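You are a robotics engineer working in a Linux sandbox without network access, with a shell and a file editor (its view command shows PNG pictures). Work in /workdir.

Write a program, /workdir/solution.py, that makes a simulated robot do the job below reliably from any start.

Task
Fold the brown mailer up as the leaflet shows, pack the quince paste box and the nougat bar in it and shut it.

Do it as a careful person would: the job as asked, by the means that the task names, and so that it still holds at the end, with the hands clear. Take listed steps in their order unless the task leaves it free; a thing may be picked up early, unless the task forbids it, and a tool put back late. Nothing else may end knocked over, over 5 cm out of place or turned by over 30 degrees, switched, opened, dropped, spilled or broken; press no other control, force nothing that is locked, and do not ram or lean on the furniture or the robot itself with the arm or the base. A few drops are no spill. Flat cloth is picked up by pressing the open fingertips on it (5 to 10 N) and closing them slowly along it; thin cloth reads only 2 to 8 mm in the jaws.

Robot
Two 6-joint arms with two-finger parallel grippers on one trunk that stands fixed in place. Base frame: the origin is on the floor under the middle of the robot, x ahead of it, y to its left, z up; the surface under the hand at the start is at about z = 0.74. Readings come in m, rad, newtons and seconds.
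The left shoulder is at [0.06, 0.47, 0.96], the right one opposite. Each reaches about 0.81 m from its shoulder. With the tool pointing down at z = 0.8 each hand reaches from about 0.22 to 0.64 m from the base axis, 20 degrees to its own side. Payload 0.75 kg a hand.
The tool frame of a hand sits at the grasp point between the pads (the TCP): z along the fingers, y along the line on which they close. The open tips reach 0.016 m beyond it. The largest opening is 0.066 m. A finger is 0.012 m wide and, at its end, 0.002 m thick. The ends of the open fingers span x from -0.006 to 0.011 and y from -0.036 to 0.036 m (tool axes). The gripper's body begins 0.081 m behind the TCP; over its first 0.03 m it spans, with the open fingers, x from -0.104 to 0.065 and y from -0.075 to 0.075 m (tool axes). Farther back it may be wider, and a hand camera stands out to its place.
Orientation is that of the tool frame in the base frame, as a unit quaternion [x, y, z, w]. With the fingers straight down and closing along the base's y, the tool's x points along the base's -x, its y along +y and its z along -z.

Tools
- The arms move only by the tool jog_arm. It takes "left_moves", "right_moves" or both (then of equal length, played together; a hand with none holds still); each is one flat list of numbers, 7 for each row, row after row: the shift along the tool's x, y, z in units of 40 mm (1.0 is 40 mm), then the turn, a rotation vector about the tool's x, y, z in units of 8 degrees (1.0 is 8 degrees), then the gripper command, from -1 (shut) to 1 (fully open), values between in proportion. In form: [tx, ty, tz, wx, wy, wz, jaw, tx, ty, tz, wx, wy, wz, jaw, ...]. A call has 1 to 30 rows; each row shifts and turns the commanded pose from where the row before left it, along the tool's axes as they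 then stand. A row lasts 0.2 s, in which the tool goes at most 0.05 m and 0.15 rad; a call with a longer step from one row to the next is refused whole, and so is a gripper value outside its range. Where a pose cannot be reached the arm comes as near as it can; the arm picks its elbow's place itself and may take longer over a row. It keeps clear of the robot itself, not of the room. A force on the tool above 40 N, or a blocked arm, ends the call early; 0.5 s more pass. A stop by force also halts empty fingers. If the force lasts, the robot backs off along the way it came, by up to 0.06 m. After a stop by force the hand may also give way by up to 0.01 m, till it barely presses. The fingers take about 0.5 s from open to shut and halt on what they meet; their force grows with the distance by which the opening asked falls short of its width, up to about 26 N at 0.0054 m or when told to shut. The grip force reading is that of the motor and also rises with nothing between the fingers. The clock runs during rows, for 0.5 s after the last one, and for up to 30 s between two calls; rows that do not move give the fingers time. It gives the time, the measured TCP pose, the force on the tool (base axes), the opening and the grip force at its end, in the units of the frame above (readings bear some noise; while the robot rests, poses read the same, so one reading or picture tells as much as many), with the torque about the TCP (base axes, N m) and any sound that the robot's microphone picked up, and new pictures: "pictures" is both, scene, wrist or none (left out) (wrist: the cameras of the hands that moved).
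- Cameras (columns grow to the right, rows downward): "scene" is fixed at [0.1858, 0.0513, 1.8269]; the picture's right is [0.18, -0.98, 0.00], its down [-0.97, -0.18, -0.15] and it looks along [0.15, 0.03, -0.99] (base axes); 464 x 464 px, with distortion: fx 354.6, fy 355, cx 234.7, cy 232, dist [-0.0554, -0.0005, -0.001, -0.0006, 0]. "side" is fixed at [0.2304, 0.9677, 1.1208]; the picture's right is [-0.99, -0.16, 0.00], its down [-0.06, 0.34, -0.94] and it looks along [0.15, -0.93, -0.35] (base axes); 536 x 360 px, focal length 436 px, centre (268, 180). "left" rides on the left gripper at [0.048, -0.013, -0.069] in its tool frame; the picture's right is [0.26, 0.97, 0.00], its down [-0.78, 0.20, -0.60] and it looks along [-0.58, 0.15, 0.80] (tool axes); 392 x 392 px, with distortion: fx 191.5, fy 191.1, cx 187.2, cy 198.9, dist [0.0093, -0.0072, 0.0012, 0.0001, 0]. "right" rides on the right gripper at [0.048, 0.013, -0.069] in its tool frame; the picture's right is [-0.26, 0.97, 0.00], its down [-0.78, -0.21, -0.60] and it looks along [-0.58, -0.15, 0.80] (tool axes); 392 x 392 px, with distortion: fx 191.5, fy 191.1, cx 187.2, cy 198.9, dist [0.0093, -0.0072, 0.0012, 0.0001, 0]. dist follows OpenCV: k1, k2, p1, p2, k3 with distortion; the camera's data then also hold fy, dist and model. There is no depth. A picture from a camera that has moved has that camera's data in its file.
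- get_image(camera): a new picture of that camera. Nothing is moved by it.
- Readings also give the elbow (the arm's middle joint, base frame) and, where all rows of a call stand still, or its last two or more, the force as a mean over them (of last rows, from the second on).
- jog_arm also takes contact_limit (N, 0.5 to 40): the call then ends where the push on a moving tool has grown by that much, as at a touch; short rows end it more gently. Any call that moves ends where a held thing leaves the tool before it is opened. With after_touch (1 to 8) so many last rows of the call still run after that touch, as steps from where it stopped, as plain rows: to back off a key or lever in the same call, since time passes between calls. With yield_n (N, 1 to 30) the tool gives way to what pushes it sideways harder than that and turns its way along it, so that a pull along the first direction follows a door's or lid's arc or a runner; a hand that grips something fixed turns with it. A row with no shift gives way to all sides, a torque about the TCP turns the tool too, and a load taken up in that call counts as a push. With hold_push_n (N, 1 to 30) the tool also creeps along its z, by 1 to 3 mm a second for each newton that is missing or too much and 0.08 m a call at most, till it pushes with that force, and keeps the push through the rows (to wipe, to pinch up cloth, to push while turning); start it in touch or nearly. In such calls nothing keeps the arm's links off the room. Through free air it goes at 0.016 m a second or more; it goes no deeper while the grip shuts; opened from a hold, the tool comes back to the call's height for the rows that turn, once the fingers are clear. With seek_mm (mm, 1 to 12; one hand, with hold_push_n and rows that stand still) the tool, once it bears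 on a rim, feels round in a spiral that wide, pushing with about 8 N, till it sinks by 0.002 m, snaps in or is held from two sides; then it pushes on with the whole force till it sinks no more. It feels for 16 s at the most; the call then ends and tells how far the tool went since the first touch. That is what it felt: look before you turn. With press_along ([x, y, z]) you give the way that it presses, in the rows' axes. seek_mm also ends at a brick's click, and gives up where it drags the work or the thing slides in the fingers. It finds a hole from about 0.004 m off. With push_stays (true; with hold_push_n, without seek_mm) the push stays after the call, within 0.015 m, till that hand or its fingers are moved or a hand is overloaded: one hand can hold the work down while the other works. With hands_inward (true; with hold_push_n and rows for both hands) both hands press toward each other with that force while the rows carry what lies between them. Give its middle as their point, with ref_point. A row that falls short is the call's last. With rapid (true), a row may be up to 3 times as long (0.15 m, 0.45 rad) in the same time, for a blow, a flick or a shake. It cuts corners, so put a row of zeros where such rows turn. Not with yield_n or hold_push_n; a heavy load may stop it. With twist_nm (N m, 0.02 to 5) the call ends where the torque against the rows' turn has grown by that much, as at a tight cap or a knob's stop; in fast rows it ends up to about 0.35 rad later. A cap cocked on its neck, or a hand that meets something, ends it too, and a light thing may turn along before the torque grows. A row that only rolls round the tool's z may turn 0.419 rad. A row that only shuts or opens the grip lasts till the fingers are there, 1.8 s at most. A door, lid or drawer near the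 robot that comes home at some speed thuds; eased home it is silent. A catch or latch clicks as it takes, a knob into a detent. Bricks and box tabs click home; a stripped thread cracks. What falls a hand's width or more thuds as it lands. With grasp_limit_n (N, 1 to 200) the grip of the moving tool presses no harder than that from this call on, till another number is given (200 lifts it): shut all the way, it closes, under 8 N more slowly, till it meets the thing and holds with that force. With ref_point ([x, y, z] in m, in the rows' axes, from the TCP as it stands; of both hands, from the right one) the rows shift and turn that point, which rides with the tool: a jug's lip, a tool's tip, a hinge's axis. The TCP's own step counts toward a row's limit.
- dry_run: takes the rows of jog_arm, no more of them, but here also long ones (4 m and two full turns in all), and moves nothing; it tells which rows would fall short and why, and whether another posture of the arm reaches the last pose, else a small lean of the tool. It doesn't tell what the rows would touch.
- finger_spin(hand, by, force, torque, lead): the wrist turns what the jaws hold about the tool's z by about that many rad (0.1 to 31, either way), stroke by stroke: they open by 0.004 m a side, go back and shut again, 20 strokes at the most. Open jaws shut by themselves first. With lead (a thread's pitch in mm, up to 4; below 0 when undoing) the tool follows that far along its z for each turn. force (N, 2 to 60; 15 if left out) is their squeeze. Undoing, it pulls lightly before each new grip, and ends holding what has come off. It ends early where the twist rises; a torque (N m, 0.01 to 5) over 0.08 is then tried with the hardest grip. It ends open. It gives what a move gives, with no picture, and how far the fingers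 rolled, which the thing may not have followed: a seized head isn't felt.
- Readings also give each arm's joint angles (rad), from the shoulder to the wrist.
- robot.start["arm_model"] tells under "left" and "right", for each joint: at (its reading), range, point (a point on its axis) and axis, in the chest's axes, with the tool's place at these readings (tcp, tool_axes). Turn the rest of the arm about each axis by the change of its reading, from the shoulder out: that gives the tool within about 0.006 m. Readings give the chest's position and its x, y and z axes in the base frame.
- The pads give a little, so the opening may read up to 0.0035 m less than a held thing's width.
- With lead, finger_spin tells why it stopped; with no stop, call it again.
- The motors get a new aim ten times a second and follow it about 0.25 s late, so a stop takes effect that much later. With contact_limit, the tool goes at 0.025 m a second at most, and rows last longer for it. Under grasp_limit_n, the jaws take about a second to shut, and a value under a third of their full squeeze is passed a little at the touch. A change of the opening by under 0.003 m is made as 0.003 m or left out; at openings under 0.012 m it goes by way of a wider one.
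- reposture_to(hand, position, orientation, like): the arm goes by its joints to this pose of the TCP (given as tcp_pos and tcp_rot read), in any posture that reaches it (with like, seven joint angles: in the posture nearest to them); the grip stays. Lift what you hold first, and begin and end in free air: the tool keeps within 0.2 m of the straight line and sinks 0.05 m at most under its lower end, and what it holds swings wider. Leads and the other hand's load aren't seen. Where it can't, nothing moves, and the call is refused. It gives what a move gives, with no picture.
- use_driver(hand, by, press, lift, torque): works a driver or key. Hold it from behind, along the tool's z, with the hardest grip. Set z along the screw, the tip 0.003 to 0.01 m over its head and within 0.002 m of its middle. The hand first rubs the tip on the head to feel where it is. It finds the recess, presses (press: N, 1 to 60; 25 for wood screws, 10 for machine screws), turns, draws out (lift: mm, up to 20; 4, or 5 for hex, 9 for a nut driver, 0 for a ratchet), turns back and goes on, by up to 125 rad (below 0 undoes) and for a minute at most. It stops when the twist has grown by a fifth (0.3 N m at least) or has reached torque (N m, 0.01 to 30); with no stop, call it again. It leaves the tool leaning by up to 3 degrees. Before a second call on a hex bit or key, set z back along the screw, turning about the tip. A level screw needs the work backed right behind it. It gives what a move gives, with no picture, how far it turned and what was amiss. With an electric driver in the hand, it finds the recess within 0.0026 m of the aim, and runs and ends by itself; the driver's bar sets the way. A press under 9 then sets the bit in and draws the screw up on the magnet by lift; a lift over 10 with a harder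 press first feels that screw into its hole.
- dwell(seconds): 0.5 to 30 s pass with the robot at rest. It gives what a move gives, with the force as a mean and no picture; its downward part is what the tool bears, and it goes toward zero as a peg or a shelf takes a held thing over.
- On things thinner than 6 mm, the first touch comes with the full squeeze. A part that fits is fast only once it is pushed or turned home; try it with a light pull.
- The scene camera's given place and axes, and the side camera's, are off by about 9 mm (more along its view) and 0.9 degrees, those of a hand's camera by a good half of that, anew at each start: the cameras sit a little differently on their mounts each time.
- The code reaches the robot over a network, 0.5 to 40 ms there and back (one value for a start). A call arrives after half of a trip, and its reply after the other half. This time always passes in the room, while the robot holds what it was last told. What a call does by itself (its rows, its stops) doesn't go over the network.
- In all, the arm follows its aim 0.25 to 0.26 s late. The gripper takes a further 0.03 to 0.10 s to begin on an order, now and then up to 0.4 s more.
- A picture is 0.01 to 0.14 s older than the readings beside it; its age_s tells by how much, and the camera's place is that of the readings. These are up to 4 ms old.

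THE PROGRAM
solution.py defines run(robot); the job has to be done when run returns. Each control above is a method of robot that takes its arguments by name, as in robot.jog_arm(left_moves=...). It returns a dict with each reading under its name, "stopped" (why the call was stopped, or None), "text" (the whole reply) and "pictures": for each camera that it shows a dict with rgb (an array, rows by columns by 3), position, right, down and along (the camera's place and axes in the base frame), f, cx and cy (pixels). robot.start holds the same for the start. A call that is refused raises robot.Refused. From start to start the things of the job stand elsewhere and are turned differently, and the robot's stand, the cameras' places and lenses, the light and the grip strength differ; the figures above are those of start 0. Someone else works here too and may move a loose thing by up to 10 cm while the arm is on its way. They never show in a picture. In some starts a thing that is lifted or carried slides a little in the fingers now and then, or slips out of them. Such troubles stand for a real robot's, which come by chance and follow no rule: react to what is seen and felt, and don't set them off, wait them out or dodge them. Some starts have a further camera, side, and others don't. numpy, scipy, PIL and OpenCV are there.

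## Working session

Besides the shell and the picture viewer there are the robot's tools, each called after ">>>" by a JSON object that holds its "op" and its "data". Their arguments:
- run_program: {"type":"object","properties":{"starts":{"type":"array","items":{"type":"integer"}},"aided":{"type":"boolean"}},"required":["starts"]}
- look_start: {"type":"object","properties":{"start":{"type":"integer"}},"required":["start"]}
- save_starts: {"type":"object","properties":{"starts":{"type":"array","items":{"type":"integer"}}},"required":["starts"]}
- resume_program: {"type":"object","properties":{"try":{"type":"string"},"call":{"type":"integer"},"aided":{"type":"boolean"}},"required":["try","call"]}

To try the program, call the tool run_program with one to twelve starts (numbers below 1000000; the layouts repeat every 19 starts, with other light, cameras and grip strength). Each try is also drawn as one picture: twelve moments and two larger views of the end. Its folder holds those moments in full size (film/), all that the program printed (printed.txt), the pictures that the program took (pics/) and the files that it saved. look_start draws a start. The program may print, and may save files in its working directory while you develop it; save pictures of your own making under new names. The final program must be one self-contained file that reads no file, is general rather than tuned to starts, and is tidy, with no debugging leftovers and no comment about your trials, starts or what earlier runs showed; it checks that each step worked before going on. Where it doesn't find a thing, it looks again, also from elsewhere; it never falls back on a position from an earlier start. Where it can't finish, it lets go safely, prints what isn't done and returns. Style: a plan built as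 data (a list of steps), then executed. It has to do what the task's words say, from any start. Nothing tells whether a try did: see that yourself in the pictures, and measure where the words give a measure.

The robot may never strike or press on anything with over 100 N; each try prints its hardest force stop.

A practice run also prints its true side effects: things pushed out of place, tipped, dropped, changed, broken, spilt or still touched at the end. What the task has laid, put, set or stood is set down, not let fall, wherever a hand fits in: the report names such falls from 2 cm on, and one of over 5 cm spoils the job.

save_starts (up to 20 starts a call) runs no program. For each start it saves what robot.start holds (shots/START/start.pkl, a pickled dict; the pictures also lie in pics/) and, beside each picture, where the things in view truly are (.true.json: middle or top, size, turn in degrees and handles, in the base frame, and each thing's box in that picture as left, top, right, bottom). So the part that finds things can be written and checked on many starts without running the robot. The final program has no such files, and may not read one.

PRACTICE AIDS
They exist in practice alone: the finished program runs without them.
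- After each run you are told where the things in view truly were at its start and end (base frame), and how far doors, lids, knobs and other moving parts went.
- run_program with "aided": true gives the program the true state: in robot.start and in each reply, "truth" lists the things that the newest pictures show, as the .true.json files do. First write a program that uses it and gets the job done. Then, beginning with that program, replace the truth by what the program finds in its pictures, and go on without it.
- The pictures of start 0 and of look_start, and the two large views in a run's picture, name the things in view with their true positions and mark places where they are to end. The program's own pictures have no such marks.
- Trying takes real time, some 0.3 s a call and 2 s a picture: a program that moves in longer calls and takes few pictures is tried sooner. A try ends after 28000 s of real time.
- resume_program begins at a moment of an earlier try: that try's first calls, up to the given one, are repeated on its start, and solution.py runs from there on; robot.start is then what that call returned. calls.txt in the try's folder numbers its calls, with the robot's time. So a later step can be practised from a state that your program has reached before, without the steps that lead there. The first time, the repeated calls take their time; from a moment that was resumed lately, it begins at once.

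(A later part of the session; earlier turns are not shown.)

```bash
cd /workdir && cat src/p4.py
```

```text
# ---------------------------------------------------------------------------------------------
# The job's state, and the hands as the actions see them

LOOKOUT = Way(vec(50, 215, 215), lean(-90, 27, -90), OPEN)


class Hand:
    """One arm, addressed in the mailer's frame, or in its mirror image if mirror is -1."""

    def __init__(self, job, side, mirror=1):
        self.job, self.arms, self.arm = job, job.arms, job.arms.arm[side]
        self.flip = np.diag([1.0, mirror, 1])

    def placed(self, ways):
        origin, axes = floor_frame(self.job.pose)
        axes = axes @ self.flip
        return {self.arm: [Way(origin + axes @ way.point, axes @ way.axes @ self.flip, way.gap, axes @ way.force)
                           for way in ways]}

    def goal(self):
        origin, axes = floor_frame(self.job.pose)
        axes = axes @ self.flip
        return (self.arm.goal[0] - origin) @ axes, axes.T @ self.arm.goal[1] @ self.flip

    def move(self, ways, **options):
        self.arms.move(self.placed(ways), **options)

    def follow(self, ways, **options):
        """Go from waypoint to waypoint with the jaws in step with the arm, which is slower than
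        they are. Give up if the fingers get stuck on something."""
        for way in ways:
            (point, axes), gap = self.goal(), self.arm.gap
            count, spin = max(1, int(abs(way.gap - gap) / 4)), rotvec(axes.T @ way.axes)
            parts = [Way(point + (way.point - point) * part, axes @ cv2.Rodrigues(spin * part)[0],
                         gap + (way.gap - gap) * (part - 1 / count), way.force)
                     for part in np.arange(1, count + 1) / count]
            self.move((parts if count > 1 else [way]) + [way], **options)
            if np.linalg.norm(self.arm.fingertips(self.arm.joints)[0] - self.arm.goal[0]) > 14:
                raise Trouble('the fingers are stuck')

    def travel(self, *ways):
        self.arms.travel(self.placed(ways))

    def hold(self, point, axes, gap, force, above=150 * Z):
        """Come down on a point and keep pressing on it. The joints' friction keeps up the force
        when the motors then ease off to stay clear of the force limit."""
        self.travel(Way(point + above, axes, gap))
        self.move([Way(point + 12 * above / above[2], axes)])
        forces = (NO_FORCE, force[2] * Z / 2, force[2] * Z, force)
        self.move([Way(point + 2 * Z, axes, gap, each) for each in forces], step=5)
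        if self.arm.load > 27:
            self.move([Way(point + 2 * Z, axes, gap, force + (self.arm.load - 26) * Z)])

    def lift_off(self, above=150 * Z):
        point, axes = self.goal()
        self.move([Way(point, axes, None, -12 * Z)]
                  + [Way(point + shift, axes) for shift in (Z, 12 * above / above[2], above)])

    def pinch(self, point, axes):
        self.move([Way(point, axes, gap) for gap in (22, 8, 0, 0, 0)])


class Job:
    """What is known of the work: the mailer's pose and crease angles, and where the goods lie."""

    def __init__(self, robot):
        self.robot, self.arms = robot, Arms(robot)
        self.pose, self.angles, self.scene = None, dict.fromkeys(list(PANELS)[1:], 0.0), None
        self.goods, self.latched = {}, set()

    def hands(self, side):
        """The hand on that side and the other one, both in the frame where that side is left."""
        return Hand(self, side, side), Hand(self, -side, side)

    def near_side(self):
        """The side of the hand that has the shorter reach to the lid."""
        return 1 if self.pose[1] + 12 * self.pose[2] >= 0 else -1

    def chain(self):
        """The measured angles of the back wall, the lid and the tuck flap."""
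        return {name: self.angles[name] for name in ('back', 'lid', 'tuck')}

    def back_off(self):
        """Stop pressing, let go of any card and draw both hands back along their fingers."""
        for arm in self.arms.arm.values():
            for _ in range(2):
                point, axes = arm.goal
                gap = min(arm.width + 14, OPEN) if arm.width > 1 else 0
                away = np.clip((TABLE + 190 - point[2]) / max(-axes[2, 2], 0.1), 0, 120)
                back = point - away * axes[:, 2]
                try:
                    self.arms.move({arm: [Way(point, axes, gap)] * 3 + [Way(back, axes)]}, step=15)
                    self.arms.travel({arm: [Way(vec(*back[:2], max(back[2], TABLE + 190)), axes)]})
                    break
                except Trouble:
                    continue

    def park(self):
        ways = {}
        for side in SIDES.values():
            ways.update(Hand(self, side, side).placed([LOOKOUT]))
        self.arms.travel(ways)
        for arm in ways:
            self.arms.settle(arm)

    def scene_view(self):
        return View(self.robot.get_image(camera='scene')['pictures']['scene'], self.scene)

    def measure(self, arm, good):
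        return measure_good(self.arms.view(arm), good)

    def look(self, expected):
        """Measure the mailer from both hands and from above. `expected` names the creases that
        have just been worked on, with the angles at which they should now rest."""
        self.park()
        views = [self.arms.view(arm) for arm in self.arms.arm.values()] + [self.scene_view()]
        self.pose, self.angles = track(views, self.pose, self.angles, expected)


# ---------------------------------------------------------------------------------------------
# Actions: getting ready

# Poses from which the hands' cameras see the flat blank: place, then the arguments of lean.
SURVEY = [(90, 170, 90, -180, 30, -165), (-20, 250, 140, -60, 55, 0), (-30, 130, 120, 0, 30, -180),
          (110, 210, 90, 60, 30, -120), (100, 150, 100, 0, 55, -120), (100, 140, 100, -120, 65, -15),
          (-30, 75, 120, -150, 60, 60), (0, 240, 130, -90, 65, -195), (10, 120, 80, 0, 30, 15),
          (120, 90, 70, -120, 15, 105)]
TABLE_MIDDLE = vec(330, 20, 0)


def calibrate(job, _):
    """Find the flat blank, and use its outline to measure the errors of the arms and cameras."""
    arms = list(job.arms.arm.values())
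    job.pose, job.scene = TABLE_MIDDLE, None
    for arm in arms:
        arm.errors = np.zeros(18)
        job.arms.settle(arm)
    job.park()
    views = [job.scene_view()] + [job.arms.view(arm) for arm in arms]
    guess = np.median([match_blank(view, TABLE_MIDDLE, 200, [1])[0] for view in views], axis=0)
    job.pose = vec(330, np.clip(guess[1] / 2, -50, 50), 0)
    shots = []
    for x, y, z, *attitude in SURVEY:
        ways = {}
        for side in SIDES.values():
            hand, way = Hand(job, side, side), Way(vec(x, y, z), lean(*attitude), OPEN)
            aside = vec(50, 240, 150)
            ways.update(hand.placed([Way(aside, hand.goal()[1]), Way(aside, way.axes), way, way]))
        job.arms.travel(ways)
        shots += [(arm, arm.joints, job.arms.view(arm)) for arm in arms]
    errors, job.pose = measure_arms(arms, shots, guess)
    for arm in arms:
        arm.errors = errors[arm]
        arm.goal = arm.fingertips(arm.aim)
    job.park()
    scene = job.scene_view()
    for view in map(job.arms.view, arms):
        if sight_blank(view, job.pose, view.pose, (3, 2, 2)) is None:
            raise Trouble('the blank is no longer where it was')
    sighting = sight_blank(scene, job.pose, seek_blank(scene, job.pose, [1]), (3, 2, 2))
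    if sighting is None:
        raise Trouble('the blank is not seen from above')
    job.scene = sighting.camera


def flat_place(job):
    """Where both hands reach the lid of the flat blank."""
    return vec(324, np.clip(job.pose[1], -15, 15))


def folding_place(job):
    """Where both hands reach all walls, and a hand fits between the robot and the front wall."""
    return vec(376, np.clip(job.pose[1], -15, 15))


def packing_place(_):
    """Where both hands reach into the mailer while they lean away from its walls."""
    return vec(362, 20)


def drag(job, place):
    """Press two fingertips on the mailer's floor and slide it to a place. It turns only while it
    slides, so it goes by a detour if it lies askew. The fingertips creep, so they go a bit farther."""
    hand, _ = job.hands(1 if job.pose[1] >= 0 else -1)
    hand.hold(vec(45 if job.angles['back'] < 8 else -5, 0, 0), OVER_FLOOR, OPEN, -17 * Z)
    start, axes = hand.arm.goal
    shift = 1.06 * vec(*(place(job) - job.pose[:2]), 0)
    detour = np.clip(8 * (abs(job.pose[2]) - 5), 0, 40) * hand.arm.side * Y
    ways, point = [], start
    for part, aside in ((0.5, detour), (1, 0)):
        goal = start + part * shift + aside
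        pull = 9.5 * (goal - point) / (np.linalg.norm(goal - point) + 1) - 17 * Z
        ways += [Way(point, axes, OPEN, pull)]
        point, axes = goal, turn(Z, -0.7 * job.pose[2]) @ axes
        ways += [Way(point, axes, OPEN, pull)]
    job.arms.move({hand.arm: ways + [ways[-1], ways[-1]._replace(force=-15 * Z)]}, step=10, sweep=2)
    job.pose = vec(*place(job), job.pose[2] / 2)
    hand.lift_off()


# ---------------------------------------------------------------------------------------------
# Actions: the front and back walls

PINCH = facing(Y, 90)          # takes a panel by its faces from the left
OVER_FLOOR = lean(0, 0, 179)   # with the bulky side of the hand away from the lid
BETWEEN_WALLS = lean(90, 8, -90)


def pry(hand, hinge, outward, radius, profile, finger=1):
    """Raise a flap that lies flat. One fingertip, pressed to the table, pushes on the flap's cut
    edge and carries it up by friction. The profile's rows give the flap's angle, the push toward
    the crease, the hand's tilt and the lifting force."""
    angles, pushes, tilts, lifts = np.array(profile, float).T
    edge, push = hinge + outward * radius, -pushes[0] * outward

    def tip(point, force=NO_FORCE, tilt=tilts[0]):
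        return by_finger(point, facing(outward, tilt, finger), finger, OPEN, force)

    def carry(angle):
        along, across = slope(outward, angle), slope(outward, angle + 90)
        force = across * np.interp(angle, angles, lifts) - along * np.interp(angle, angles, pushes)
        return tip(hinge + along * (radius - 1), force, np.interp(angle, angles, tilts))

    hand.travel(tip(edge + 10 * outward + 150 * Z))
    hand.move([tip(edge + 10 * outward + 90 * Z), tip(edge + 8 * outward + 12 * Z)])
    hand.move([tip(edge + 5 * outward + 4 * Z), tip(edge + 5 * outward, -2 * Z), tip(edge + 4 * outward - Z, -8 * Z),
               tip(edge - Z, -4 * (Z + outward)), tip(edge - outward - Z, -min(pushes[0], 10) * outward - 4 * Z)]
              + [tip(edge - outward - Z, push - down * Z) for down in (13, 22, 22, 13, 5)], step=3)
    hand.move([carry(angle) for angle in np.linspace(0, angles[-1], int(angles[-1] / 5) + 1)]
              + [carry(angles[-1])] * 5, step=50)
    rest = slope(outward, 0.4 * angles[-1])
    hand.move([carry(angles[-1])._replace(force=NO_FORCE), carry(0.7 * angles[-1])._replace(force=NO_FORCE),
               tip(hinge + rest * (radius + 6)), tip(hinge + rest * (radius + 15) + 10 * Z)], step=8)
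    hand.move([tip(hinge + rest * (radius + 15) + 130 * Z)])


def hold_lid(hand):
    hand.hold(vec(175, -55, 3), lean(75, 30, 75), OPEN, vec(0, 6, -24))


def pry_wing(job, side):
    work, other = job.hands(side)
    hold_lid(other)
    pry(work, vec(182, 82, 0), Y, 52.4, [(0, 14, 5, 0), (17, 14, 5, 1.5), (35, 14, 5, 2.2)])
    other.lift_off()


def raised_side(job):
    return max(SIDES.values(), key=lambda side: job.angles['wing', side])


def lift_back_wall(job, _):
    """Scoop up the raised wing, take it between the fingers and lift lid and back wall with it."""
    work, other = job.hands(raised_side(job))
    if job.angles['back'] < 8:
        hold_lid(other)
        hinge, axes, along = vec(182, 82, 1.5), facing(Y, 42), slope(Y, 48)

        def tip(point, gap=OPEN):
            return by_finger(point, axes, 1, gap)

        work.travel(tip(vec(182, 150, 120)))
        work.move([tip(vec(182, 150, 25)), tip(vec(182, 145, 6))], step=15)
        work.move([tip(vec(182, 140, 1.5)), tip(vec(182, 122, 1.5))]
                  + [tip(hinge + 52 * slope(Y, a) - 15 * along - 1.5 * slope(Y, a + 90)) for a in (20, 30, 40, 48)]
                  + [tip(hinge + r * along - 2 * slope(Y, 138), gap) for r, gap in ((37, 43), (15, 23))], step=5)
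        work.pinch(hinge + 15 * along, axes)
        other.lift_off(40 * Z)
        other.travel(Way(vec(-15, -30, 60), OVER_FLOOR))
        other.hold(vec(-15, -15, 0), OVER_FLOOR, OPEN, -26 * Z, above=40 * Z)
    else:
        other.hold(vec(-15, -15, 0), OVER_FLOOR, OPEN, -26 * Z)
        grip_lid(work, job.chain(), 182, 97)

    def grip(back, lid, wing, y=97, gap=0):
        return Way(*on_panel(('wing', 1), {'back': back, 'lid': lid, ('wing', 1): wing}, vec(182, y, 1.5), PINCH), gap)

    path = ((15, -8, 45), (35, -15, 35), (60, -20, 18), (80, -20, 5), (102, -20, 0))
    work.move([grip(*each) for each in path if each[0] > job.angles['back']], step=8, sweep=4.5)
    job.arms.wait(8)
    work.move([grip(80, -12, 0), grip(54, -3, 0)], step=8, sweep=4.5)
    work.move([grip(54, -3, 0, y, 33) for y in (97, 97, 180)], step=20)
    other.lift_off()


def grip_lid(hand, angles, x, y):
    """Come in from the side over the wing and pinch the lid."""
    hand.travel(Way(*on_panel('lid', angles, vec(x, 190, 5), PINCH), OPEN))
    hand.move([Way(*on_panel('lid', angles, vec(x, each, 1.5), PINCH)) for each in (170, y)], step=20)
    hand.pinch(*on_panel('lid', angles, vec(x, y, 1.5), PINCH))


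def hold_for_front(hand):
    hand.hold(vec(32, -60, 0), lean(90, 32, -90), 0, vec(-8, 0, -26))


def pry_front_wall(job, side):
    work, other = job.hands(side)
    hold_for_front(other)
    pry(work, vec(-56.5, -25, 0), -X, 61.3, [(0, 18, 5, 0), (17, 18, 5, 2.4), (52, 18, 5, 4.5)], finger=-1)
    other.lift_off()


def front_finger(angle, gap, force):
    """One finger behind the front wall, holding it at an angle."""
    tilt, depth = np.interp(angle, [22, 60], [8, 15]), np.interp(angle, [22, 60], [17, 12])
    across = slope(-X, angle + 90)
    point = vec(-56.5, 35, 1.5) + 61.3 * slope(-X, angle) - depth * slope(-X, max(angle, 90 - tilt)) - 1.5 * across
    return by_finger(point, turn(X, -15) @ facing(-X, tilt, -1), -1, gap, force * across)


def fold_front_wall(job, side):
    """Card springs back, so the wall is bent far past upright and held there for a while."""
    work, other = job.hands(side)
    hold_for_front(other)
    start = front_finger(22, OPEN, 0)
    work.travel(by_finger(vec(-130, 35, 150), start.axes, -1, OPEN))
    work.move([by_finger(point, start.axes, -1, OPEN) for point in (vec(-130, 35, 30), vec(-124, 35, 8))], step=15)
    work.move([front_finger(angle, np.interp(angle, [60, 120], [OPEN, 33]),
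                            np.interp(angle, [22, 60, 75, 80, 148], [0.8, 5, 5.8, 7.6, 12.6]))
               for angle in (22, *range(30, 141, 10), 148)], step=6)
    job.arms.wait(11)
    ways = [front_finger(angle, 33 if angle > 110 else OPEN, max(0, angle - 90) / 6) for angle in range(135, 74, -15)]
    work.move(ways + [ways[-1]._replace(point=ways[-1].point + vec(-5, 0, 100))], step=10)
    other.lift_off()


def lid_grip(back, lid, forward=0, up=0, y=66, gap=0):
    return Way(*on_panel('lid', {'back': back, 'lid': lid}, vec(185, y, 1.5), PINCH), gap, vec(forward, 0, up))


def fold_back_wall(job, side):
    """Bend the back wall far past upright by way of the lid, which is bent backward meanwhile."""
    work, other = job.hands(side)
    other.hold(vec(-10, -5, 0), OVER_FLOOR, OPEN, vec(5, 0, -26))
    grip_lid(work, job.chain(), 185, 66)
    path = ((52, -15, -10, -10), (68, -38, -8, -8), (82, -54, -8, -8), (96, -64, -8, -9), (108, -70, -7, -10))
    work.move([lid_grip(*each) for each in path if each[0] > job.angles['back'] + 3], step=5, sweep=3)
    other.lift_off(80 * Z)
    other.move([Way(vec(-45, -40, 120), OVER_FLOOR), Way(vec(-45, -200, 150), OVER_FLOOR)])
    for each in ((130, -72, -4, -16), (146, -76, -2, -22), (158, -80, -2, -26)):
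        work.move([lid_grip(*each)], step=5, sweep=3)
    job.arms.wait(12)
    path = ((140, -74, -2, -15), (128, -66, -3, -10), (108, -56, -2, -4), (92, -46))
    work.move([lid_grip(*each) for each in path], step=8, sweep=4.5)
    work.move([lid_grip(92, -46, y=y, gap=43) for y in (66, 66, 66, 180)], step=20)


def ear_finger(end, angle):
    """The shut fingers holding the ear of the front (end -1) or back (end 1) wall at an angle."""
    along = turn(Z, end * angle) @ Y
    across, yaw = end * np.cross(Z, along), np.interp(angle, [0, 80], [0, 22 if end > 0 else -6])
    point = vec(end * 60 + 1.5, 90, 18) + 40 * along - across * np.interp(angle, [0, 60, 90], [10, 6, 5])
    return Way(point, lean(yaw - 90, 40, yaw - 90), 0, across * np.interp(angle, [0, 17, 134], [0, 1.2, 5]))


def fold_ears(job, side):
    """The open hand that holds the floor also keeps the two walls from leaning in."""
    work, other = job.hands(side)
    other.hold(vec(0, -45, 0), BETWEEN_WALLS, OPEN, -20 * Z)
    for name, end, start in (('front ear', -1, vec(-102, 120, 17)), ('back ear', 1, vec(126, 113, 17))):
        if job.angles[name, side] < EAR_IN:
            axes = ear_finger(end, 0).axes
            work.travel(Way(start + vec(0, 90, 45), axes, 0))
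            work.move([Way(start + vec(0, 35, 5), axes), Way(start, axes)], step=20)
            work.move([ear_finger(end, angle) for angle in (*range(-20, 121, 20), 134)], step=8)
            job.arms.wait(10)
            ways = [ear_finger(end, angle)._replace(force=NO_FORCE) for angle in (110, 85, 62)]
            work.move(ways + [ways[-1]._replace(point=ways[-1].point + vec(0, 80, 45))], step=15)
    other.lift_off()


def hold_between_walls(hand):
    hand.hold(vec(0, -37, 0), lean(90, 13, -90), 14, vec(0, 5, -26))


def square_walls(job, side):
    """Within some ten degrees a crease stays where it is put: set both walls upright."""
    work, other = job.hands(side)
    hold_between_walls(other)
    if job.angles['front'] < UPRIGHT:
        axes = turn(X, -20) @ facing(-X, 8, -1)

        def behind(angle, rise=0):
            point = vec(-56.5, 50, 1.5 + rise) + 48 * slope(-X, angle) - 1.5 * slope(-X, angle + 90)
            return by_finger(point, axes, -1, 43)

        work.travel(behind(58, 120))
        work.move([behind(58)])
        work.move([behind(88.5)] * 2, step=6)
        work.move([behind(75), behind(75, 120)])
    if job.angles['back'] < UPRIGHT:
        work.travel(LOOKOUT)
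        grip_lid(work, job.chain(), 185, 72)
        work.move([lid_grip(88, -46, -2, -2, y=72)] * 2, step=5, sweep=3)
        work.move([lid_grip(88, -46, y=y, gap=43) for y in (72, 72, 72, 180)], step=20)
    other.lift_off()


# ---------------------------------------------------------------------------------------------
# Actions: the side walls

def pry_side_wall(job, side):
    """The hand first tilts about its inner fingertip, which keeps the outer wall down."""
    work, other = job.hands(side)
    hold_between_walls(other)
    pry(work, vec(0, 159.5, 0), Y, 62.1, [(0, 7, 4.5, 0), (10, 9.5, -5.5, 0.4), (20, 12, -5.5, 0.8),
                                          (30, 12, -5.5, 1.2), (45, 12, -0.5, 1.6), (60, 8, 4.5, 1.9)])
    other.lift_off()


def on_inner_wall(outer, top, inner, lever):
    return on_panel(('inner', 1), {('outer', 1): outer, ('top', 1): top, ('inner', 1): inner}, (163 + lever) * Y)


def raising_finger(outer, top, inner, lever, tilt, gap, push):
    """The inner fingertip under the inner wall, `lever` from its crease. While the wall is low, it
    is the finger's flank that bears on the wall's edge."""
    axes, flank, angle = facing(Y, tilt), 118 - tilt, outer + top + inner
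    end, frame = on_inner_wall(outer, top, inner, 58.6)
    room = (end[2] - 3) / slope(Y, flank)[2] if angle < flank else np.inf
    point = end - slope(Y, max(angle, flank)) * min(58.6 - lever, room)
    return by_finger(point + axes[:, 1] * np.interp(angle + tilt, [180, 225], [2, 0]), axes, -1, gap, push * frame[:, 2])


def curling_finger(top, inner, lever, gap, push, pull=0):
    """The outer fingertip against the upright outer wall, the inner one on the inner wall, where
    it pushes on the wall and pulls along it."""
    point, frame = on_inner_wall(90, top, inner, lever)
    force = frame @ vec(0, pull, push)
    force[1] = min(force[1], 0) - 3
    return by_finger(point, facing(Y, np.degrees(np.arccos(min((95 - point[1]) / gap, 1)))), -1, gap, force)


# The crease at the top of the outer wall is stiffer than that of the inner wall. It bends only
# under a fingertip that starts close to it and keeps sliding away from it.
RAISING = [(0, 1, 23, 39, 40, 0, 0), (6, 4, 31, 39, 41, 0, 1), (13, 7, 38, 39, 42, 0, 2), (24, 10, 43, 39, 46, 0, 2),
           (40, 10, 42, 40, 52, 30, 3), (58, 10, 42, 41, 57, 58, 4), (76, 10, 42, 41, 57, 60, 4)]
CLOSING_IN = [(8, 38, 41, 60, 2), (6, 36, 24, 44, 1), (6, 36, 11, 26, 1)]
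CURLING = [(7, 42, 5.5, 22, 3), (20, 42, 7, 22, 9, 6), (45, 44, 9.5, 22, 10, 7), (70, 46, 12.5, 22, 9, 6),
           (100, 46, 17, 22, 8, 4)]
CURLING_AGAIN = [(30, 75, 4, 18, 2), (38, 85, 4, 14, 8, 6), (55, 85, 6, 14, 12, 10), (70, 85, 9, 14, 12, 10),
                 (88, 80, 12, 14, 12, 10)]
TUCKING = [(97, 58, 26, 22, 6), (92, 72, 35, 22, 3)]


def squeeze_roll(hand):
    """Squeeze the inner wall upright, then push it down till its tabs click. The tabs drag on the
    floor on their way to the slots, so the hand rises as it shuts."""
    def astride(gap, z, up=0):
        return by_finger(vec(0, 95, z), facing(Y, max(0, gap - 16) / 3), 1, gap, up * Z)

    down = lean(0, 0, 0)
    for _ in range(3):
        hand.follow([astride(25, 28), astride(29, 18)], step=5)
        hand.move([astride(gap, 25 - gap / 4, 5) for gap in (25, 25, 21, 21, 17, 17, 13, 13)]
                  + [Way(vec(0, 90, 23), down, 0, 5 * Z)] * 5)
        if hand.arm.width < 12:
            break
        hand.move([astride(28, 22)] * 3)
        hand.follow([astride(42, 40)], step=5)
    else:
        raise Trouble('the inner wall does not come upright')
    for force in (0, 10, 17, 23, 29, 34):
        if 'click' not in hand.arms.heard and hand.arm.load < 31:
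            hand.move([Way(vec(0, 90, 12), down, 0, -force * Z)] * 2, step=6)
    hand.move([Way(vec(0, 90, 15), down, 0)] * 2)
    hand.move([Way(vec(0, 89, 18), down, 33)] * 3 + [Way(vec(0, 89, 120), down)], step=15)


def roll_side_wall(job, side):
    """Raise the outer wall, roll the inner wall over the ears and squeeze the two together. Then
    press on the roll to seat it."""
    work, other = job.hands(side)
    hold_between_walls(other)
    job.arms.heard = ''
    if roll_angle(job, side) < 230:
        start, creased = raising_finger(*RAISING[0]), job.angles['inner', side] > 52
        work.travel(start._replace(point=start.point + vec(0, 35, 80)))
        work.move([start._replace(point=start.point + vec(0, 25, 4))])
        work.follow([raising_finger(*each) for each in RAISING], step=6, sweep=4)
        work.follow([curling_finger(*each) for each in CLOSING_IN + (CURLING_AGAIN if creased else CURLING)],
                    step=6, sweep=4)
        job.arms.wait(10)
        work.follow([curling_finger(*each) for each in TUCKING], step=6, sweep=4)
    else:
        work.travel(by_finger(vec(0, 100, 120), lean(0, 0, 0), 1, 40))
        work.move([by_finger(vec(0, 100, 28), lean(0, 0, 0), 1, 40)], step=15)
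    squeeze_roll(work)
    other.lift_off()
    other.travel(Way(vec(0, -200, 200), BETWEEN_WALLS))
    across = lean(0, 0, 90)
    work.travel(Way(vec(0, 88, 120), across, 60))
    job.arms.settle(work.arm)
    work.move([Way(vec(0, 88, 75), across)], step=15)
    work.move([Way(vec(0, 88, 66), across, 60, -force * Z) for force in (0, 8, 16, 24, 24, 24, 10, 0)], step=4)
    work.move([Way(vec(0, 88, 150), across)])
    if 'click' in job.arms.heard:
        job.latched.add(side)


def roll_angle(job, side):
    return sum(job.angles[name, side] for name in ('outer', 'top', 'inner'))


# ---------------------------------------------------------------------------------------------
# Actions: the lid

def fold_wing(job, side):
    """Turn the wing up between the fingers, then push it over and squeeze it flat on the lid."""
    work, other = job.hands(side)
    chain, start = job.chain(), job.angles['wing', side]
    other.hold(vec(-5, -20, 0), lean(60, 8, 180), 0, vec(0, 3, -24))

    def grip(wing, y, gap):
        point, axes = vec(180 + (y - 107) * 0.466, y, 1.5), turn(Z, -25) @ PINCH
        return Way(*on_panel(('wing', 1), {**chain, ('wing', 1): wing}, point, axes), gap)

    def astride(y, gap, force=0):
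        return by_finger(*on_panel('lid', chain, vec(182, y, -1.5), PINCH), 1, gap, -force * Y)

    if start < 45:
        work.travel(grip(start, 185, 43))
        work.move([grip(start, 107, 43)], step=20)
        work.pinch(*grip(start, 107, 0)[:2])
        work.move([grip(wing, 107, 0) for wing in (20, 35, 50, 65, 80, 92) if wing > start], sweep=4.5)
        job.arms.wait(7)
        work.move([grip(75, 107, 0), grip(55, 107, 0)], sweep=4.5)
        work.move([grip(55, 107, 23)] * 3 + [grip(55, 165, 23)], step=15)
        work.move([astride(160, 31)])
    else:
        work.travel(astride(170, 31))
    path = ((120, 31, 0), (105, 34, 2), (95, 39, 3), (83, 42, 5), (65, 42, 6), (45, 42, 6), (30, 42, 2), (30, 34, 0),
            (30, 27, 0))
    work.move([astride(*each) for each in path for _ in range(3)], step=6)
    job.arms.wait(10)
    work.move([astride(30, 64)] * 3 + [astride(175, 64)], step=15)
    other.lift_off()


OFF_SIDE_WALL = vec(0, -35, 50)


def hold_by_side_wall(hand):
    """The edges of the open fingers lie across the side wall's top, clear of the lid's wing."""
    hand.hold(vec(-15, -90, 69.7), lean(90, 72, 90), 30, -18 * Z, OFF_SIDE_WALL)


def crease_tuck(job, side):
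    """Take the tuck flap from the side, bend it as far as the wing allows and carry the lid forward."""
    work, other = job.hands(side)
    back, lid, tuck = job.chain().values()

    def grip(lid, tuck, y=63, gap=0):
        angles = {'back': back, 'lid': lid, 'tuck': tuck}
        return Way(*on_panel('tuck', angles, vec(266, y, 1.5), PINCH @ turn(Z, 180)), gap)

    hold_by_side_wall(other)
    work.travel(grip(lid, tuck, 160, 33))
    work.move([grip(lid, tuck, 63, 33)], step=20)
    work.pinch(*grip(lid, tuck)[:2])
    work.move([grip(*each) for each in np.linspace((lid, tuck), (10, 103), 9)], step=10, sweep=4.5)
    job.arms.wait(10)
    work.move([grip(*each) for each in np.linspace((10, 103), (46, 84), 4)], step=10, sweep=4.5)
    job.arms.wait(6)
    work.move([grip(30, 72), grip(10, 61)], step=10, sweep=4.5)
    work.move([grip(10, 61, y, 22) for y in (63, 63, 63, 170)], step=15)
    other.lift_off(OFF_SIDE_WALL)


def shutting_axes(tilt):
    """The hand closes from front to back, and leans to its own side."""
    return turn(-Y, tilt) @ turn(X, -26) @ lean(0, 0, -90)


def on_shutting_lid(panel, lid, tuck, x):
    return on_panel(panel, {'back': 90, 'lid': lid, 'tuck': tuck}, vec(x, -30, 0))


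def astride_tuck(lid, tuck, push, gap=45):
    """The front finger on the tuck flap, with the hand tilted so that the rear finger meets the lid."""
    point, frame = on_shutting_lid('tuck', lid, tuck, 263)
    crease, top = on_shutting_lid('lid', lid, tuck, 229)
    tilt = max(0, lid - np.degrees(np.arccos(min(1, ((point - crease) @ top[:, 2] + 1) / gap))))
    axes = shutting_axes(tilt)
    return by_finger(point + 2.6 * slope(-X, 90 - tilt), axes, -np.sign(axes[0, 1]), gap, push * frame[:, 2])


def pressing_lid(lid, tilt, gap, push):
    """The rear finger on the lid."""
    (point, frame), axes = on_shutting_lid('lid', lid, 0, 184), shutting_axes(tilt)
    return by_finger(point + 2.6 * Z, axes, np.sign(axes[0, 1]), gap, push * frame[:, 2])


STEERING = [(22, 68, 1), (32, 77, 2), (39, 90, 4), (44, 104, 5), (48, 114, 6), (55, 115, 6), (61, 114, 6),
            (66, 111, 6), (69, 108, 6)]
PRESSING = [(71, 20, 52, 4), (78, 10, 60, 5), (85, 3, 64, 6), (90, 0, 64, 10)]


def shut_lid(job, side):
    """The fingers, astride the crease, steer the tuck flap in behind the front wall. The rear one
    then presses the lid down."""
    work, other = job.hands(side)
    lid, tuck = min(job.angles['lid'], 55), min(job.angles['tuck'], 75)
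    hold_by_side_wall(other)
    start = astride_tuck(lid - 7, tuck - 4, 0)
    work.travel(start._replace(point=start.point + vec(-10, 190, 30)))
    work.move([start._replace(point=start.point + 20 * Z)])
    work.follow([start] + [astride_tuck(*each) for each in STEERING if each[0] > lid - 7 or each[1] > 85]
                + [pressing_lid(*each) for each in PRESSING], step=6, sweep=3.5)
    job.arms.wait(12)
    point, axes = work.goal()
    work.move([Way(point + shift, axes) for shift in (0 * Z, 30 * Z, vec(0, 100, 100))], step=10)
    other.lift_off(OFF_SIDE_WALL)
```

```bash
cd /workdir && cat src/p5.py src/dev.py
```

```text
# ---------------------------------------------------------------------------------------------
# Actions: the goods

# size: length, width, height. side: where it lies at first. slot: its x in the mailer, and the
# hand's tilt as it is set down there.
Good = namedtuple('Good', 'name size side slot tilt')
QUINCE = Good('quince paste box', (110, 46, 19), -1, 22, 15)
NOUGAT = Good('nougat bar', (125, 34, 18), 1, -26, -13)

# Where a good lies, in the base frame: its middle, the direction of its length, its size as it lies.
Place = namedtuple('Place', 'middle yaw size')


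def grip_axes(arm, point, yaw, tilt=0):
    """Of the two ways to grip across a direction, the one that twists the wrist least."""
    def twist(axes):
        try:
            return abs(arm.solve(point, axes)[5])
        except Trouble:
            return np.inf
    return min((lean(0, tilt, yaw + half) for half in (0, 180)), key=twist)


def find_good(job, good):
    """Look for a good where it was last seen, then from other places. Returns the arm that saw it."""
    x, y, _ = job.pose
    spots = [vec(370, y + good.side * 380), vec(360, y + good.side * 220), vec(x, y), vec(470, y + good.side * 300),
             vec(290, y + good.side * 300), vec(360, y + good.side * 540), vec(360, y - good.side * 300)]
    if good in job.goods:
        spots.insert(0, job.goods.pop(good).middle[:2])
    for spot in spots:
        arm = job.arms.arm[good.side if good.side * (spot[1] - y) > -60 else -good.side]
        way = Way(vec(*spot, TABLE + 200) + arm.side * 60 * Y, lean(-90 * arm.side, 17, 0), OPEN)
        try:
            job.arms.travel({arm: [way, way]})
        except Trouble:
            continue
        place = job.measure(arm, good)
        if place:
            job.goods[good] = place
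            return arm
        job.park()
    raise Trouble(f'the {good.name} is nowhere to be seen')


def take(job, good):
    """Grip a good across its width. It is measured again on the way down, in case it was moved."""
    arm = find_good(job, good)
    for height in (130, 50, 50, 50):
        place = job.goods[good]
        axes = grip_axes(arm, place.middle, place.yaw)
        job.arms.travel({arm: [Way(place.middle + height * Z, axes, OPEN)] * 2})
        now = job.measure(arm, good)
        if now is None:
            raise Trouble(f'the {good.name} is no longer there')
        job.goods[good] = now
        if height == 50 and np.linalg.norm(now.middle - place.middle) < 6:
            break
    axes = grip_axes(arm, now.middle, now.yaw)
    job.arms.travel({arm: [Way(now.middle + 45 * Z, axes)]})
    job.arms.move({arm: [Way(now.middle, axes)]}, step=12)
    job.arms.move({arm: [Way(now.middle, axes, 0)] * 8}, resumes=0, grasp_limit_n=20)
    if abs(arm.width - now.size[1]) > 5:
        job.arms.move({arm: [Way(now.middle, axes, OPEN)] * 4}, grasp_limit_n=200)
        raise Trouble(f'the {good.name} is not in the fingers')
    return arm


def put(job, arm, gap):
    """Open the fingers and draw them out."""
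    point, axes = arm.goal
    job.arms.move({arm: [Way(point, axes, gap)] * 5}, grasp_limit_n=200)
    job.arms.move({arm: [Way(point - back * axes[:, 2], axes) for back in (20, 100)]}, step=20)


def crowding(job, good):
    """How far a good reaches into the room that the hands need beside the mailer."""
    if good not in job.goods:
        return np.inf
    middle, yaw, size = job.goods[good]
    half = (size[0] * abs(np.sin(np.radians(yaw))) + size[1] * abs(np.cos(np.radians(yaw)))) / 2
    return 292 + half - good.side * (middle[1] - folding_place(job)[1])


def make_room(job, good):
    find_good(job, good)
    if crowding(job, good) > 0:
        arm = take(job, good)
        point, axes = arm.goal
        shift = good.side * (crowding(job, good) + 25) * Y
        job.arms.move({arm: [Way(point + each, axes) for each in (8 * Z, shift + 8 * Z, shift + Z)]},
                      step=15, resumes=0)
        put(job, arm, OPEN)
        job.goods[good] = job.goods[good]._replace(middle=point + shift)
        find_good(job, good)


def pack(job, good):
    """Lay a good along the front or back wall, with the hand leaning away from that wall."""
    if good in job.goods and is_packed(job, good):
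        return
    arm = take(job, good)
    point, axes = arm.goal
    size = job.goods[good].size
    origin, frame = floor_frame(job.pose)
    slot = origin + frame @ vec(good.slot, 0, 12 + size[2] / 2)
    laid = frame @ grip_axes(arm, slot, 90, good.tilt)
    over = slot - 85 * laid[:, 2]
    beside = origin + frame @ vec(-10, arm.side * 160, 115)
    job.arms.move({arm: [Way(vec(*point[:2], max(point[2] + 25, TABLE + 110)), axes)]}, step=20, resumes=0)
    job.arms.move({arm: arm.route([Way(beside, laid), Way(over, laid)])}, step=25, resumes=0)
    if abs(arm.width - size[1]) > 5:
        raise Trouble(f'the {good.name} has slipped out of the fingers')
    job.arms.move({arm: [Way(slot, laid)]}, step=12, resumes=0)
    put(job, arm, size[1] + 6)
    job.goods[good] = Place(slot, job.pose[2] + 90, size)
    find_good(job, good)


def is_packed(job, good):
    if good not in job.goods:
        return False
    origin, frame = floor_frame(job.pose)
    x, y, z = (job.goods[good].middle - origin) @ frame
    return abs(x) < 42 and abs(y) < 40 and z < 42


# ---------------------------------------------------------------------------------------------
# The plan

EAR_IN, UPRIGHT, TRIES = 81, 85, 4
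LEFT, RIGHT, NEAR = 1, -1, 'near'

# action and lack are called with the job and the subject; lack tells how much is missing of the
# step's result. After two attempts a lack of `slack` is accepted. rests gives the angles at which
# the creases that the action works on should come to rest. The steps in `needs` are checked, and
# repeated if need be, before each attempt.
Step = namedtuple('Step', 'name action subject lack slack rests needs', defaults=(0, {}, ()))


def crease(name, side):
    return name if name in PANELS else (name, side)


def short_of(least):
    """By how many degrees the named creases are bent too little."""
    return lambda job, side: max(angle - job.angles[crease(name, side)] for name, angle in least.items())


def astray(job, place):
    return max(abs(job.pose[:2] - place(job)).max() - 8, 2 * (abs(job.pose[2]) - 6))


def wings_flat(job, _):
    return min(6 - job.angles['wing', raised_side(job)], 8 - job.angles['back'])


def walls_leaning(job, side):
    return 0 if job.latched else short_of({'front': UPRIGHT, 'back': UPRIGHT})(job, side)


def flap_flat(job, side):
    return 17 - roll_angle(job, side)


def wall_loose(job, side):
    return side not in job.latched or abs(job.angles['outer', side] - 90) > 8


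def unpacked(job, good):
    return not is_packed(job, good)


ROOM = [Step('make room beside the mailer', make_room, good, crowding) for good in (QUINCE, NOUGAT)]
TO_FLAT_PLACE, TO_FOLDING_PLACE, TO_PACKING_PLACE = (
    Step('slide the mailer into place', drag, place, astray, 4) for place in (flat_place, folding_place, packing_place))
WING_RAISED = Step('raise a wing', pry_wing, NEAR, wings_flat, 1, {'wing': 11}, [TO_FLAT_PLACE])
FRONT_RAISED = Step('raise the front wall', pry_front_wall, NEAR, short_of({'front': 19}), 4, {'front': 26},
                    [TO_FOLDING_PLACE])
EARS_IN = {side: Step('fold the ears in', fold_ears, side, short_of({'front ear': EAR_IN, 'back ear': EAR_IN}), 7,
                      {'front ear': 85, 'back ear': 85}, [TO_FOLDING_PLACE]) for side in (LEFT, RIGHT)}
WALLS_UPRIGHT = Step('set the walls upright', square_walls, NEAR, walls_leaning, 2, {'front': 88, 'back': 88})
SIDE_RAISED = {side: Step('raise a side wall', pry_side_wall, side, flap_flat, 3, {'outer': 0, 'top': 0, 'inner': 23},
                          [TO_FOLDING_PLACE]) for side in (LEFT, RIGHT)}
TUCK_CREASED = Step('fold the tuck flap', crease_tuck, LEFT, short_of({'lid': -12, 'tuck': 52}), 8,
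                    {'lid': 5, 'tuck': 59})

PLAN = [
    Step('find the flat mailer', calibrate, None, lambda job, _: job.scene is None),
    *ROOM,
    Step('lift the back wall', lift_back_wall, None, short_of({'back': 34}), 6, {'back': 47, 'lid': 0},
         [TO_FLAT_PLACE, WING_RAISED]),
    Step('fold the front wall up', fold_front_wall, NEAR, short_of({'front': 83}), 4, {'front': 90, 'front ears': -25},
         [TO_FOLDING_PLACE, FRONT_RAISED]),
    Step('fold the back wall up', fold_back_wall, NEAR, short_of({'back': 84}), 4,
         {'back': 92, 'lid': -48, 'back ears': -44}, [TO_FOLDING_PLACE]),
    *EARS_IN.values(),
    *[Step('roll a side wall in', roll_side_wall, side, wall_loose, 0,
           {'outer': 90, 'top': 90, 'inner': 90, 'front ear': 90, 'back ear': 90},
           [TO_FOLDING_PLACE, EARS_IN[side], WALLS_UPRIGHT, SIDE_RAISED[side]]) for side in (LEFT, RIGHT)],
    *[Step('fold a wing in', fold_wing, side, short_of({'wing': 87}), 3, {'wing': 92}, [TO_FOLDING_PLACE])
      for side in (LEFT, RIGHT)],
    Step('pack the quince paste box', pack, QUINCE, unpacked, needs=[TO_PACKING_PLACE]),
    Step('pack the nougat bar', pack, NOUGAT, unpacked),
    TUCK_CREASED,
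    Step('shut the lid', shut_lid, LEFT, short_of({'lid': 86}), 0, {'lid': 91, 'tuck': 88},
         [TUCK_CREASED]),
]


def carry_out(job, step):
    """Repeat a step's action till its result is seen."""
    attempts = 0
    while step.lack(job, step.subject) > (step.slack if attempts >= 2 else 0):
        if attempts == TRIES:
            raise Trouble(f'{TRIES} attempts to {step.name} have failed')
        attempts += 1
        for need in step.needs:
            carry_out(job, need)
        subject = job.near_side() if step.subject == NEAR else step.subject
        try:
            step.action(job, subject)
        except Trouble as trouble:
            print(f'{step.name}: {trouble}')
            job.back_off()
        if job.scene is not None:
            job.look({crease(name.rstrip('s'), side): angle for name, angle in step.rests.items()
                      for side in ((LEFT, RIGHT) if name.endswith('s') else [subject])})


def run(robot):
    job = Job(robot)
    for index, step in enumerate(PLAN):
        try:
            carry_out(job, step)
        except Trouble as trouble:
            job.back_off()
            print(f'Stopped: {trouble}. Not done: ' + '; '.join(each.name for each in PLAN[index:]))
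            return
    print('The mailer is folded, packed and shut.')


# ======================================================================= development only
import pickle, time, traceback
np.set_printoptions(precision=1, suppress=True, linewidth=200)
NM = {'front wall': 'front', 'back wall': 'back', 'lid': 'lid', 'tuck flap': 'tuck'}
for _s, _n in ((1, 'left'), (-1, 'right')):
    for _a, _b in (('front ear', 'front ear'), ('back ear', 'back ear'), ('lid wing', 'wing'), ('outer wall', 'outer'), ('wall top', 'top'), ('inner wall', 'inner')):
        NM[f'{_n} {_a}'] = (_b, _s)
def short(k): return k[0].upper() if isinstance(k, str) else ''.join(w[0] for w in k[0].split()) + 'LR'[k[1] < 0]
def show(A): return ' '.join(f'{short(k)}={v:.0f}' for k, v in A.items() if abs(v) > 1.5)
class Spy:
    def __init__(s, robot):
        s.robot, s.start, s.Refused, s.n, s.T, s.A, s.P = robot, robot.start, robot.Refused, 0, {}, {}, None
        s.out = open('out.txt', 'w'); s.job = None; s.pics = []; s.data = []; s.moves = []; s.clock = 0; s.eat(s.start); s.lastA = {}
    def eat(s, r):
        s.clock = r.get('clock', s.clock)
        for t in r.get('truth', []):
            s.T[t['name']] = t
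            if t['name'] == 'brown mailer': s.P = vec(t['centre'][0] * 1000, t['centre'][1] * 1000, (t['yaw'] + 180) % 180 - 90)
            elif 'now' in t: s.A[NM[t['name'][13:]]] = t['now']
    def say(s, *a): print(*a, file=s.out, flush=True)
    def __getattr__(s, name):
        def f(**k):
            r = getattr(s.robot, name)(**k); s.n += 1; s.eat(r)
            if name == 'get_image': s.pics.append(r['pictures'][k['camera']])
            elif s.job:
                t = f'  {s.n} {s.clock:.0f}s {name[:3]}'
                for a in s.job.arms.arm.values():
                    if a.name + '_moves' in k or k.get('hand') == a.name:
                        a.read(r); p = a.fingertips(a.joints)[0]; o, M = floor_frame(s.job.pose)
                        t += f" {a.name[0].upper()}{np.round((p - o) @ M).astype(int).tolist()} e{np.round((p - a.goal[0]) @ M, 1).tolist()} F{np.linalg.norm(r[a.name + '_contact_force']):.0f} w{a.width:.0f}".replace(', ', ',')
                        s.moves.append((s.n, a.name, a.aim, a.joints, a.trend, a.force))
                if r.get('stopped'): t += ' STOP ' + r['stopped'][:90]
                if r.get('heard'): t += ' HEARD ' + r['heard']
                if 'out of reach' in r['text']: t += ' OUT OF REACH'; print(r['text'][:900], file=s.out)
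                ch = {k_: v for k_, v in s.A.items() if abs(v - s.lastA.get(k_, 0)) > 1.9}; s.lastA.update(ch)
                if s.P is not None and abs(s.P - s.job.pose).max() > 1.9: t += f' dP{np.round(s.P - s.job.pose).astype(int).tolist()}'
                s.say(t, '|', ' '.join(f'{short(k_)}={v:.0f}' for k_, v in ch.items()))
            return r
        return f
_View, _track, _measure, _fit, _carry, _Job, _run = View, track, measure_good, measure_arms, carry_out, Job, run
class View(_View):
    def __init__(s, picture, pose=None): _View.__init__(s, picture, pose); s.raw = ({k: v for k, v in picture.items()}, pose)
def track(views, pose, angles, expected):
    t = time.process_time()
    est = _track(views, pose, angles, expected) if OPT['track'] else None
    true = (SPY.P.copy(), {**angles, **SPY.A}) if SPY.P is not None else None
    SPY.data.append(('look', SPY.step, [v.raw for v in views], pose.copy(), dict(angles), expected, true, est))
    if true: SPY.say('TRUE', true[0], show(true[1]))
    if est: SPY.say('SEEN', est[0], show(est[1]), f'{time.process_time() - t:.0f}s')
    return est if est and not (true and OPT['truth']) else true
def measure_good(view, good, *more):
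    est = _measure(view, good, *more) if OPT['goods'] else None
    t = SPY.T.get(good.name); true = t and Place(1000 * np.array(t['centre']), t['yaw'], good.size)
    SPY.data.append(('good', SPY.step, view.raw, tuple(good), true and tuple(true), est and tuple(est), more))
    SPY.say('GOOD', good.name[:3], true and (true.middle, true.yaw), est and (est.middle, round(est.yaw), est.size))
    return est if OPT['goods'] and not (true and OPT['truth']) else true
def measure_arms(arms, shots, guess):
    SPY.data.append(('cal', [(a.name, q, v.raw) for a, q, v in shots], guess, SPY.P))
    e, p = _fit(arms, shots, guess)
    SPY.say('CAL', p, 'true', SPY.P)
    for a in arms: SPY.say('  ', a.name, e[a] / Arm.ERROR_SPREAD)
    if SPY.P is not None and OPT['anchor']:
        o0, M0 = floor_frame(p); o1, M1 = floor_frame(SPY.P); Q = M1 @ M0.T
        for a in arms:
            foot = a.shoulder - 160 * Z
            e[a][12:15] = o1 + Q @ (foot + e[a][12:15] - o0) - foot; e[a][15:] = rotvec(Q @ cv2.Rodrigues(e[a][15:])[0])
        p = SPY.P.copy()
    return e, p
def state(job):
    return dict(n=SPY.n, A=SPY.A, P=SPY.P, T=SPY.T, arm={k: dict(a.__dict__) for k, a in job.arms.arm.items()}, goods={tuple(k): tuple(v) for k, v in job.goods.items()},
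                job={k: v for k, v in job.__dict__.items() if k not in ('robot', 'arms', 'goods')})
def carry_out(job, step):
    if step not in PLAN or SPY.depth:
        if step.lack(job, step.subject) > 0: SPY.say(f'NEED {step.name} call {SPY.n}')
        return _carry(job, step)
    i = PLAN.index(step); SPY.step = (i, step.name)
    if i < SPY.first or i > OPT.get('last', 99): return
    SPY.states[i] = pickle.dumps(state(job)); SPY.say(f'STEP {i} {step.name} call {SPY.n} t={SPY.clock:.0f}')
    SPY.depth = 1; _carry(job, step); SPY.depth = 0
class Job(_Job):
    def __init__(s, robot):
        _Job.__init__(s, robot) if not OPT.get('resume') else s.restore(robot)
        SPY.job = s
    def restore(s, robot):
        name, i = OPT['resume']; S = pickle.loads(pickle.load(open(f'/workdir/runs/{name}/states.pkl', 'rb'))[i])
        s.robot = robot; s.arms = Arms.__new__(Arms); s.arms.robot = robot; s.arms.heard = ''; s.arms.arm = {}
        for k, d in S['arm'].items(): s.arms.arm[k] = Arm.__new__(Arm); s.arms.arm[k].__dict__.update(d)
        s.__dict__.update(S['job']); s.goods = {Good(*k): Place(*v) for k, v in S['goods'].items()}
        SPY.first, SPY.n = i, S['n']
        if 'truth' in robot.start: SPY.A, SPY.P, SPY.T = {**S['A'], **SPY.A}, S['P'], S['T']
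def run(robot):
    global SPY, print
    SPY = Spy(robot); SPY.states, SPY.first, SPY.step, SPY.depth = {}, 0, None, 0
    import builtins
    def print(*a, **k):
        builtins.print(*a, **k)
        if 'file' not in k: SPY.say('PRINT', *a)
    try: _run(SPY)
    except Exception: SPY.say(traceback.format_exc()); builtins.print('CRASH')
    finally:
        SPY.say('END', SPY.n, SPY.clock, time.process_time())
        pickle.dump(SPY.states, open('states.pkl', 'wb')); pickle.dump((SPY.data, SPY.moves), open('data.pkl', 'wb'))
```

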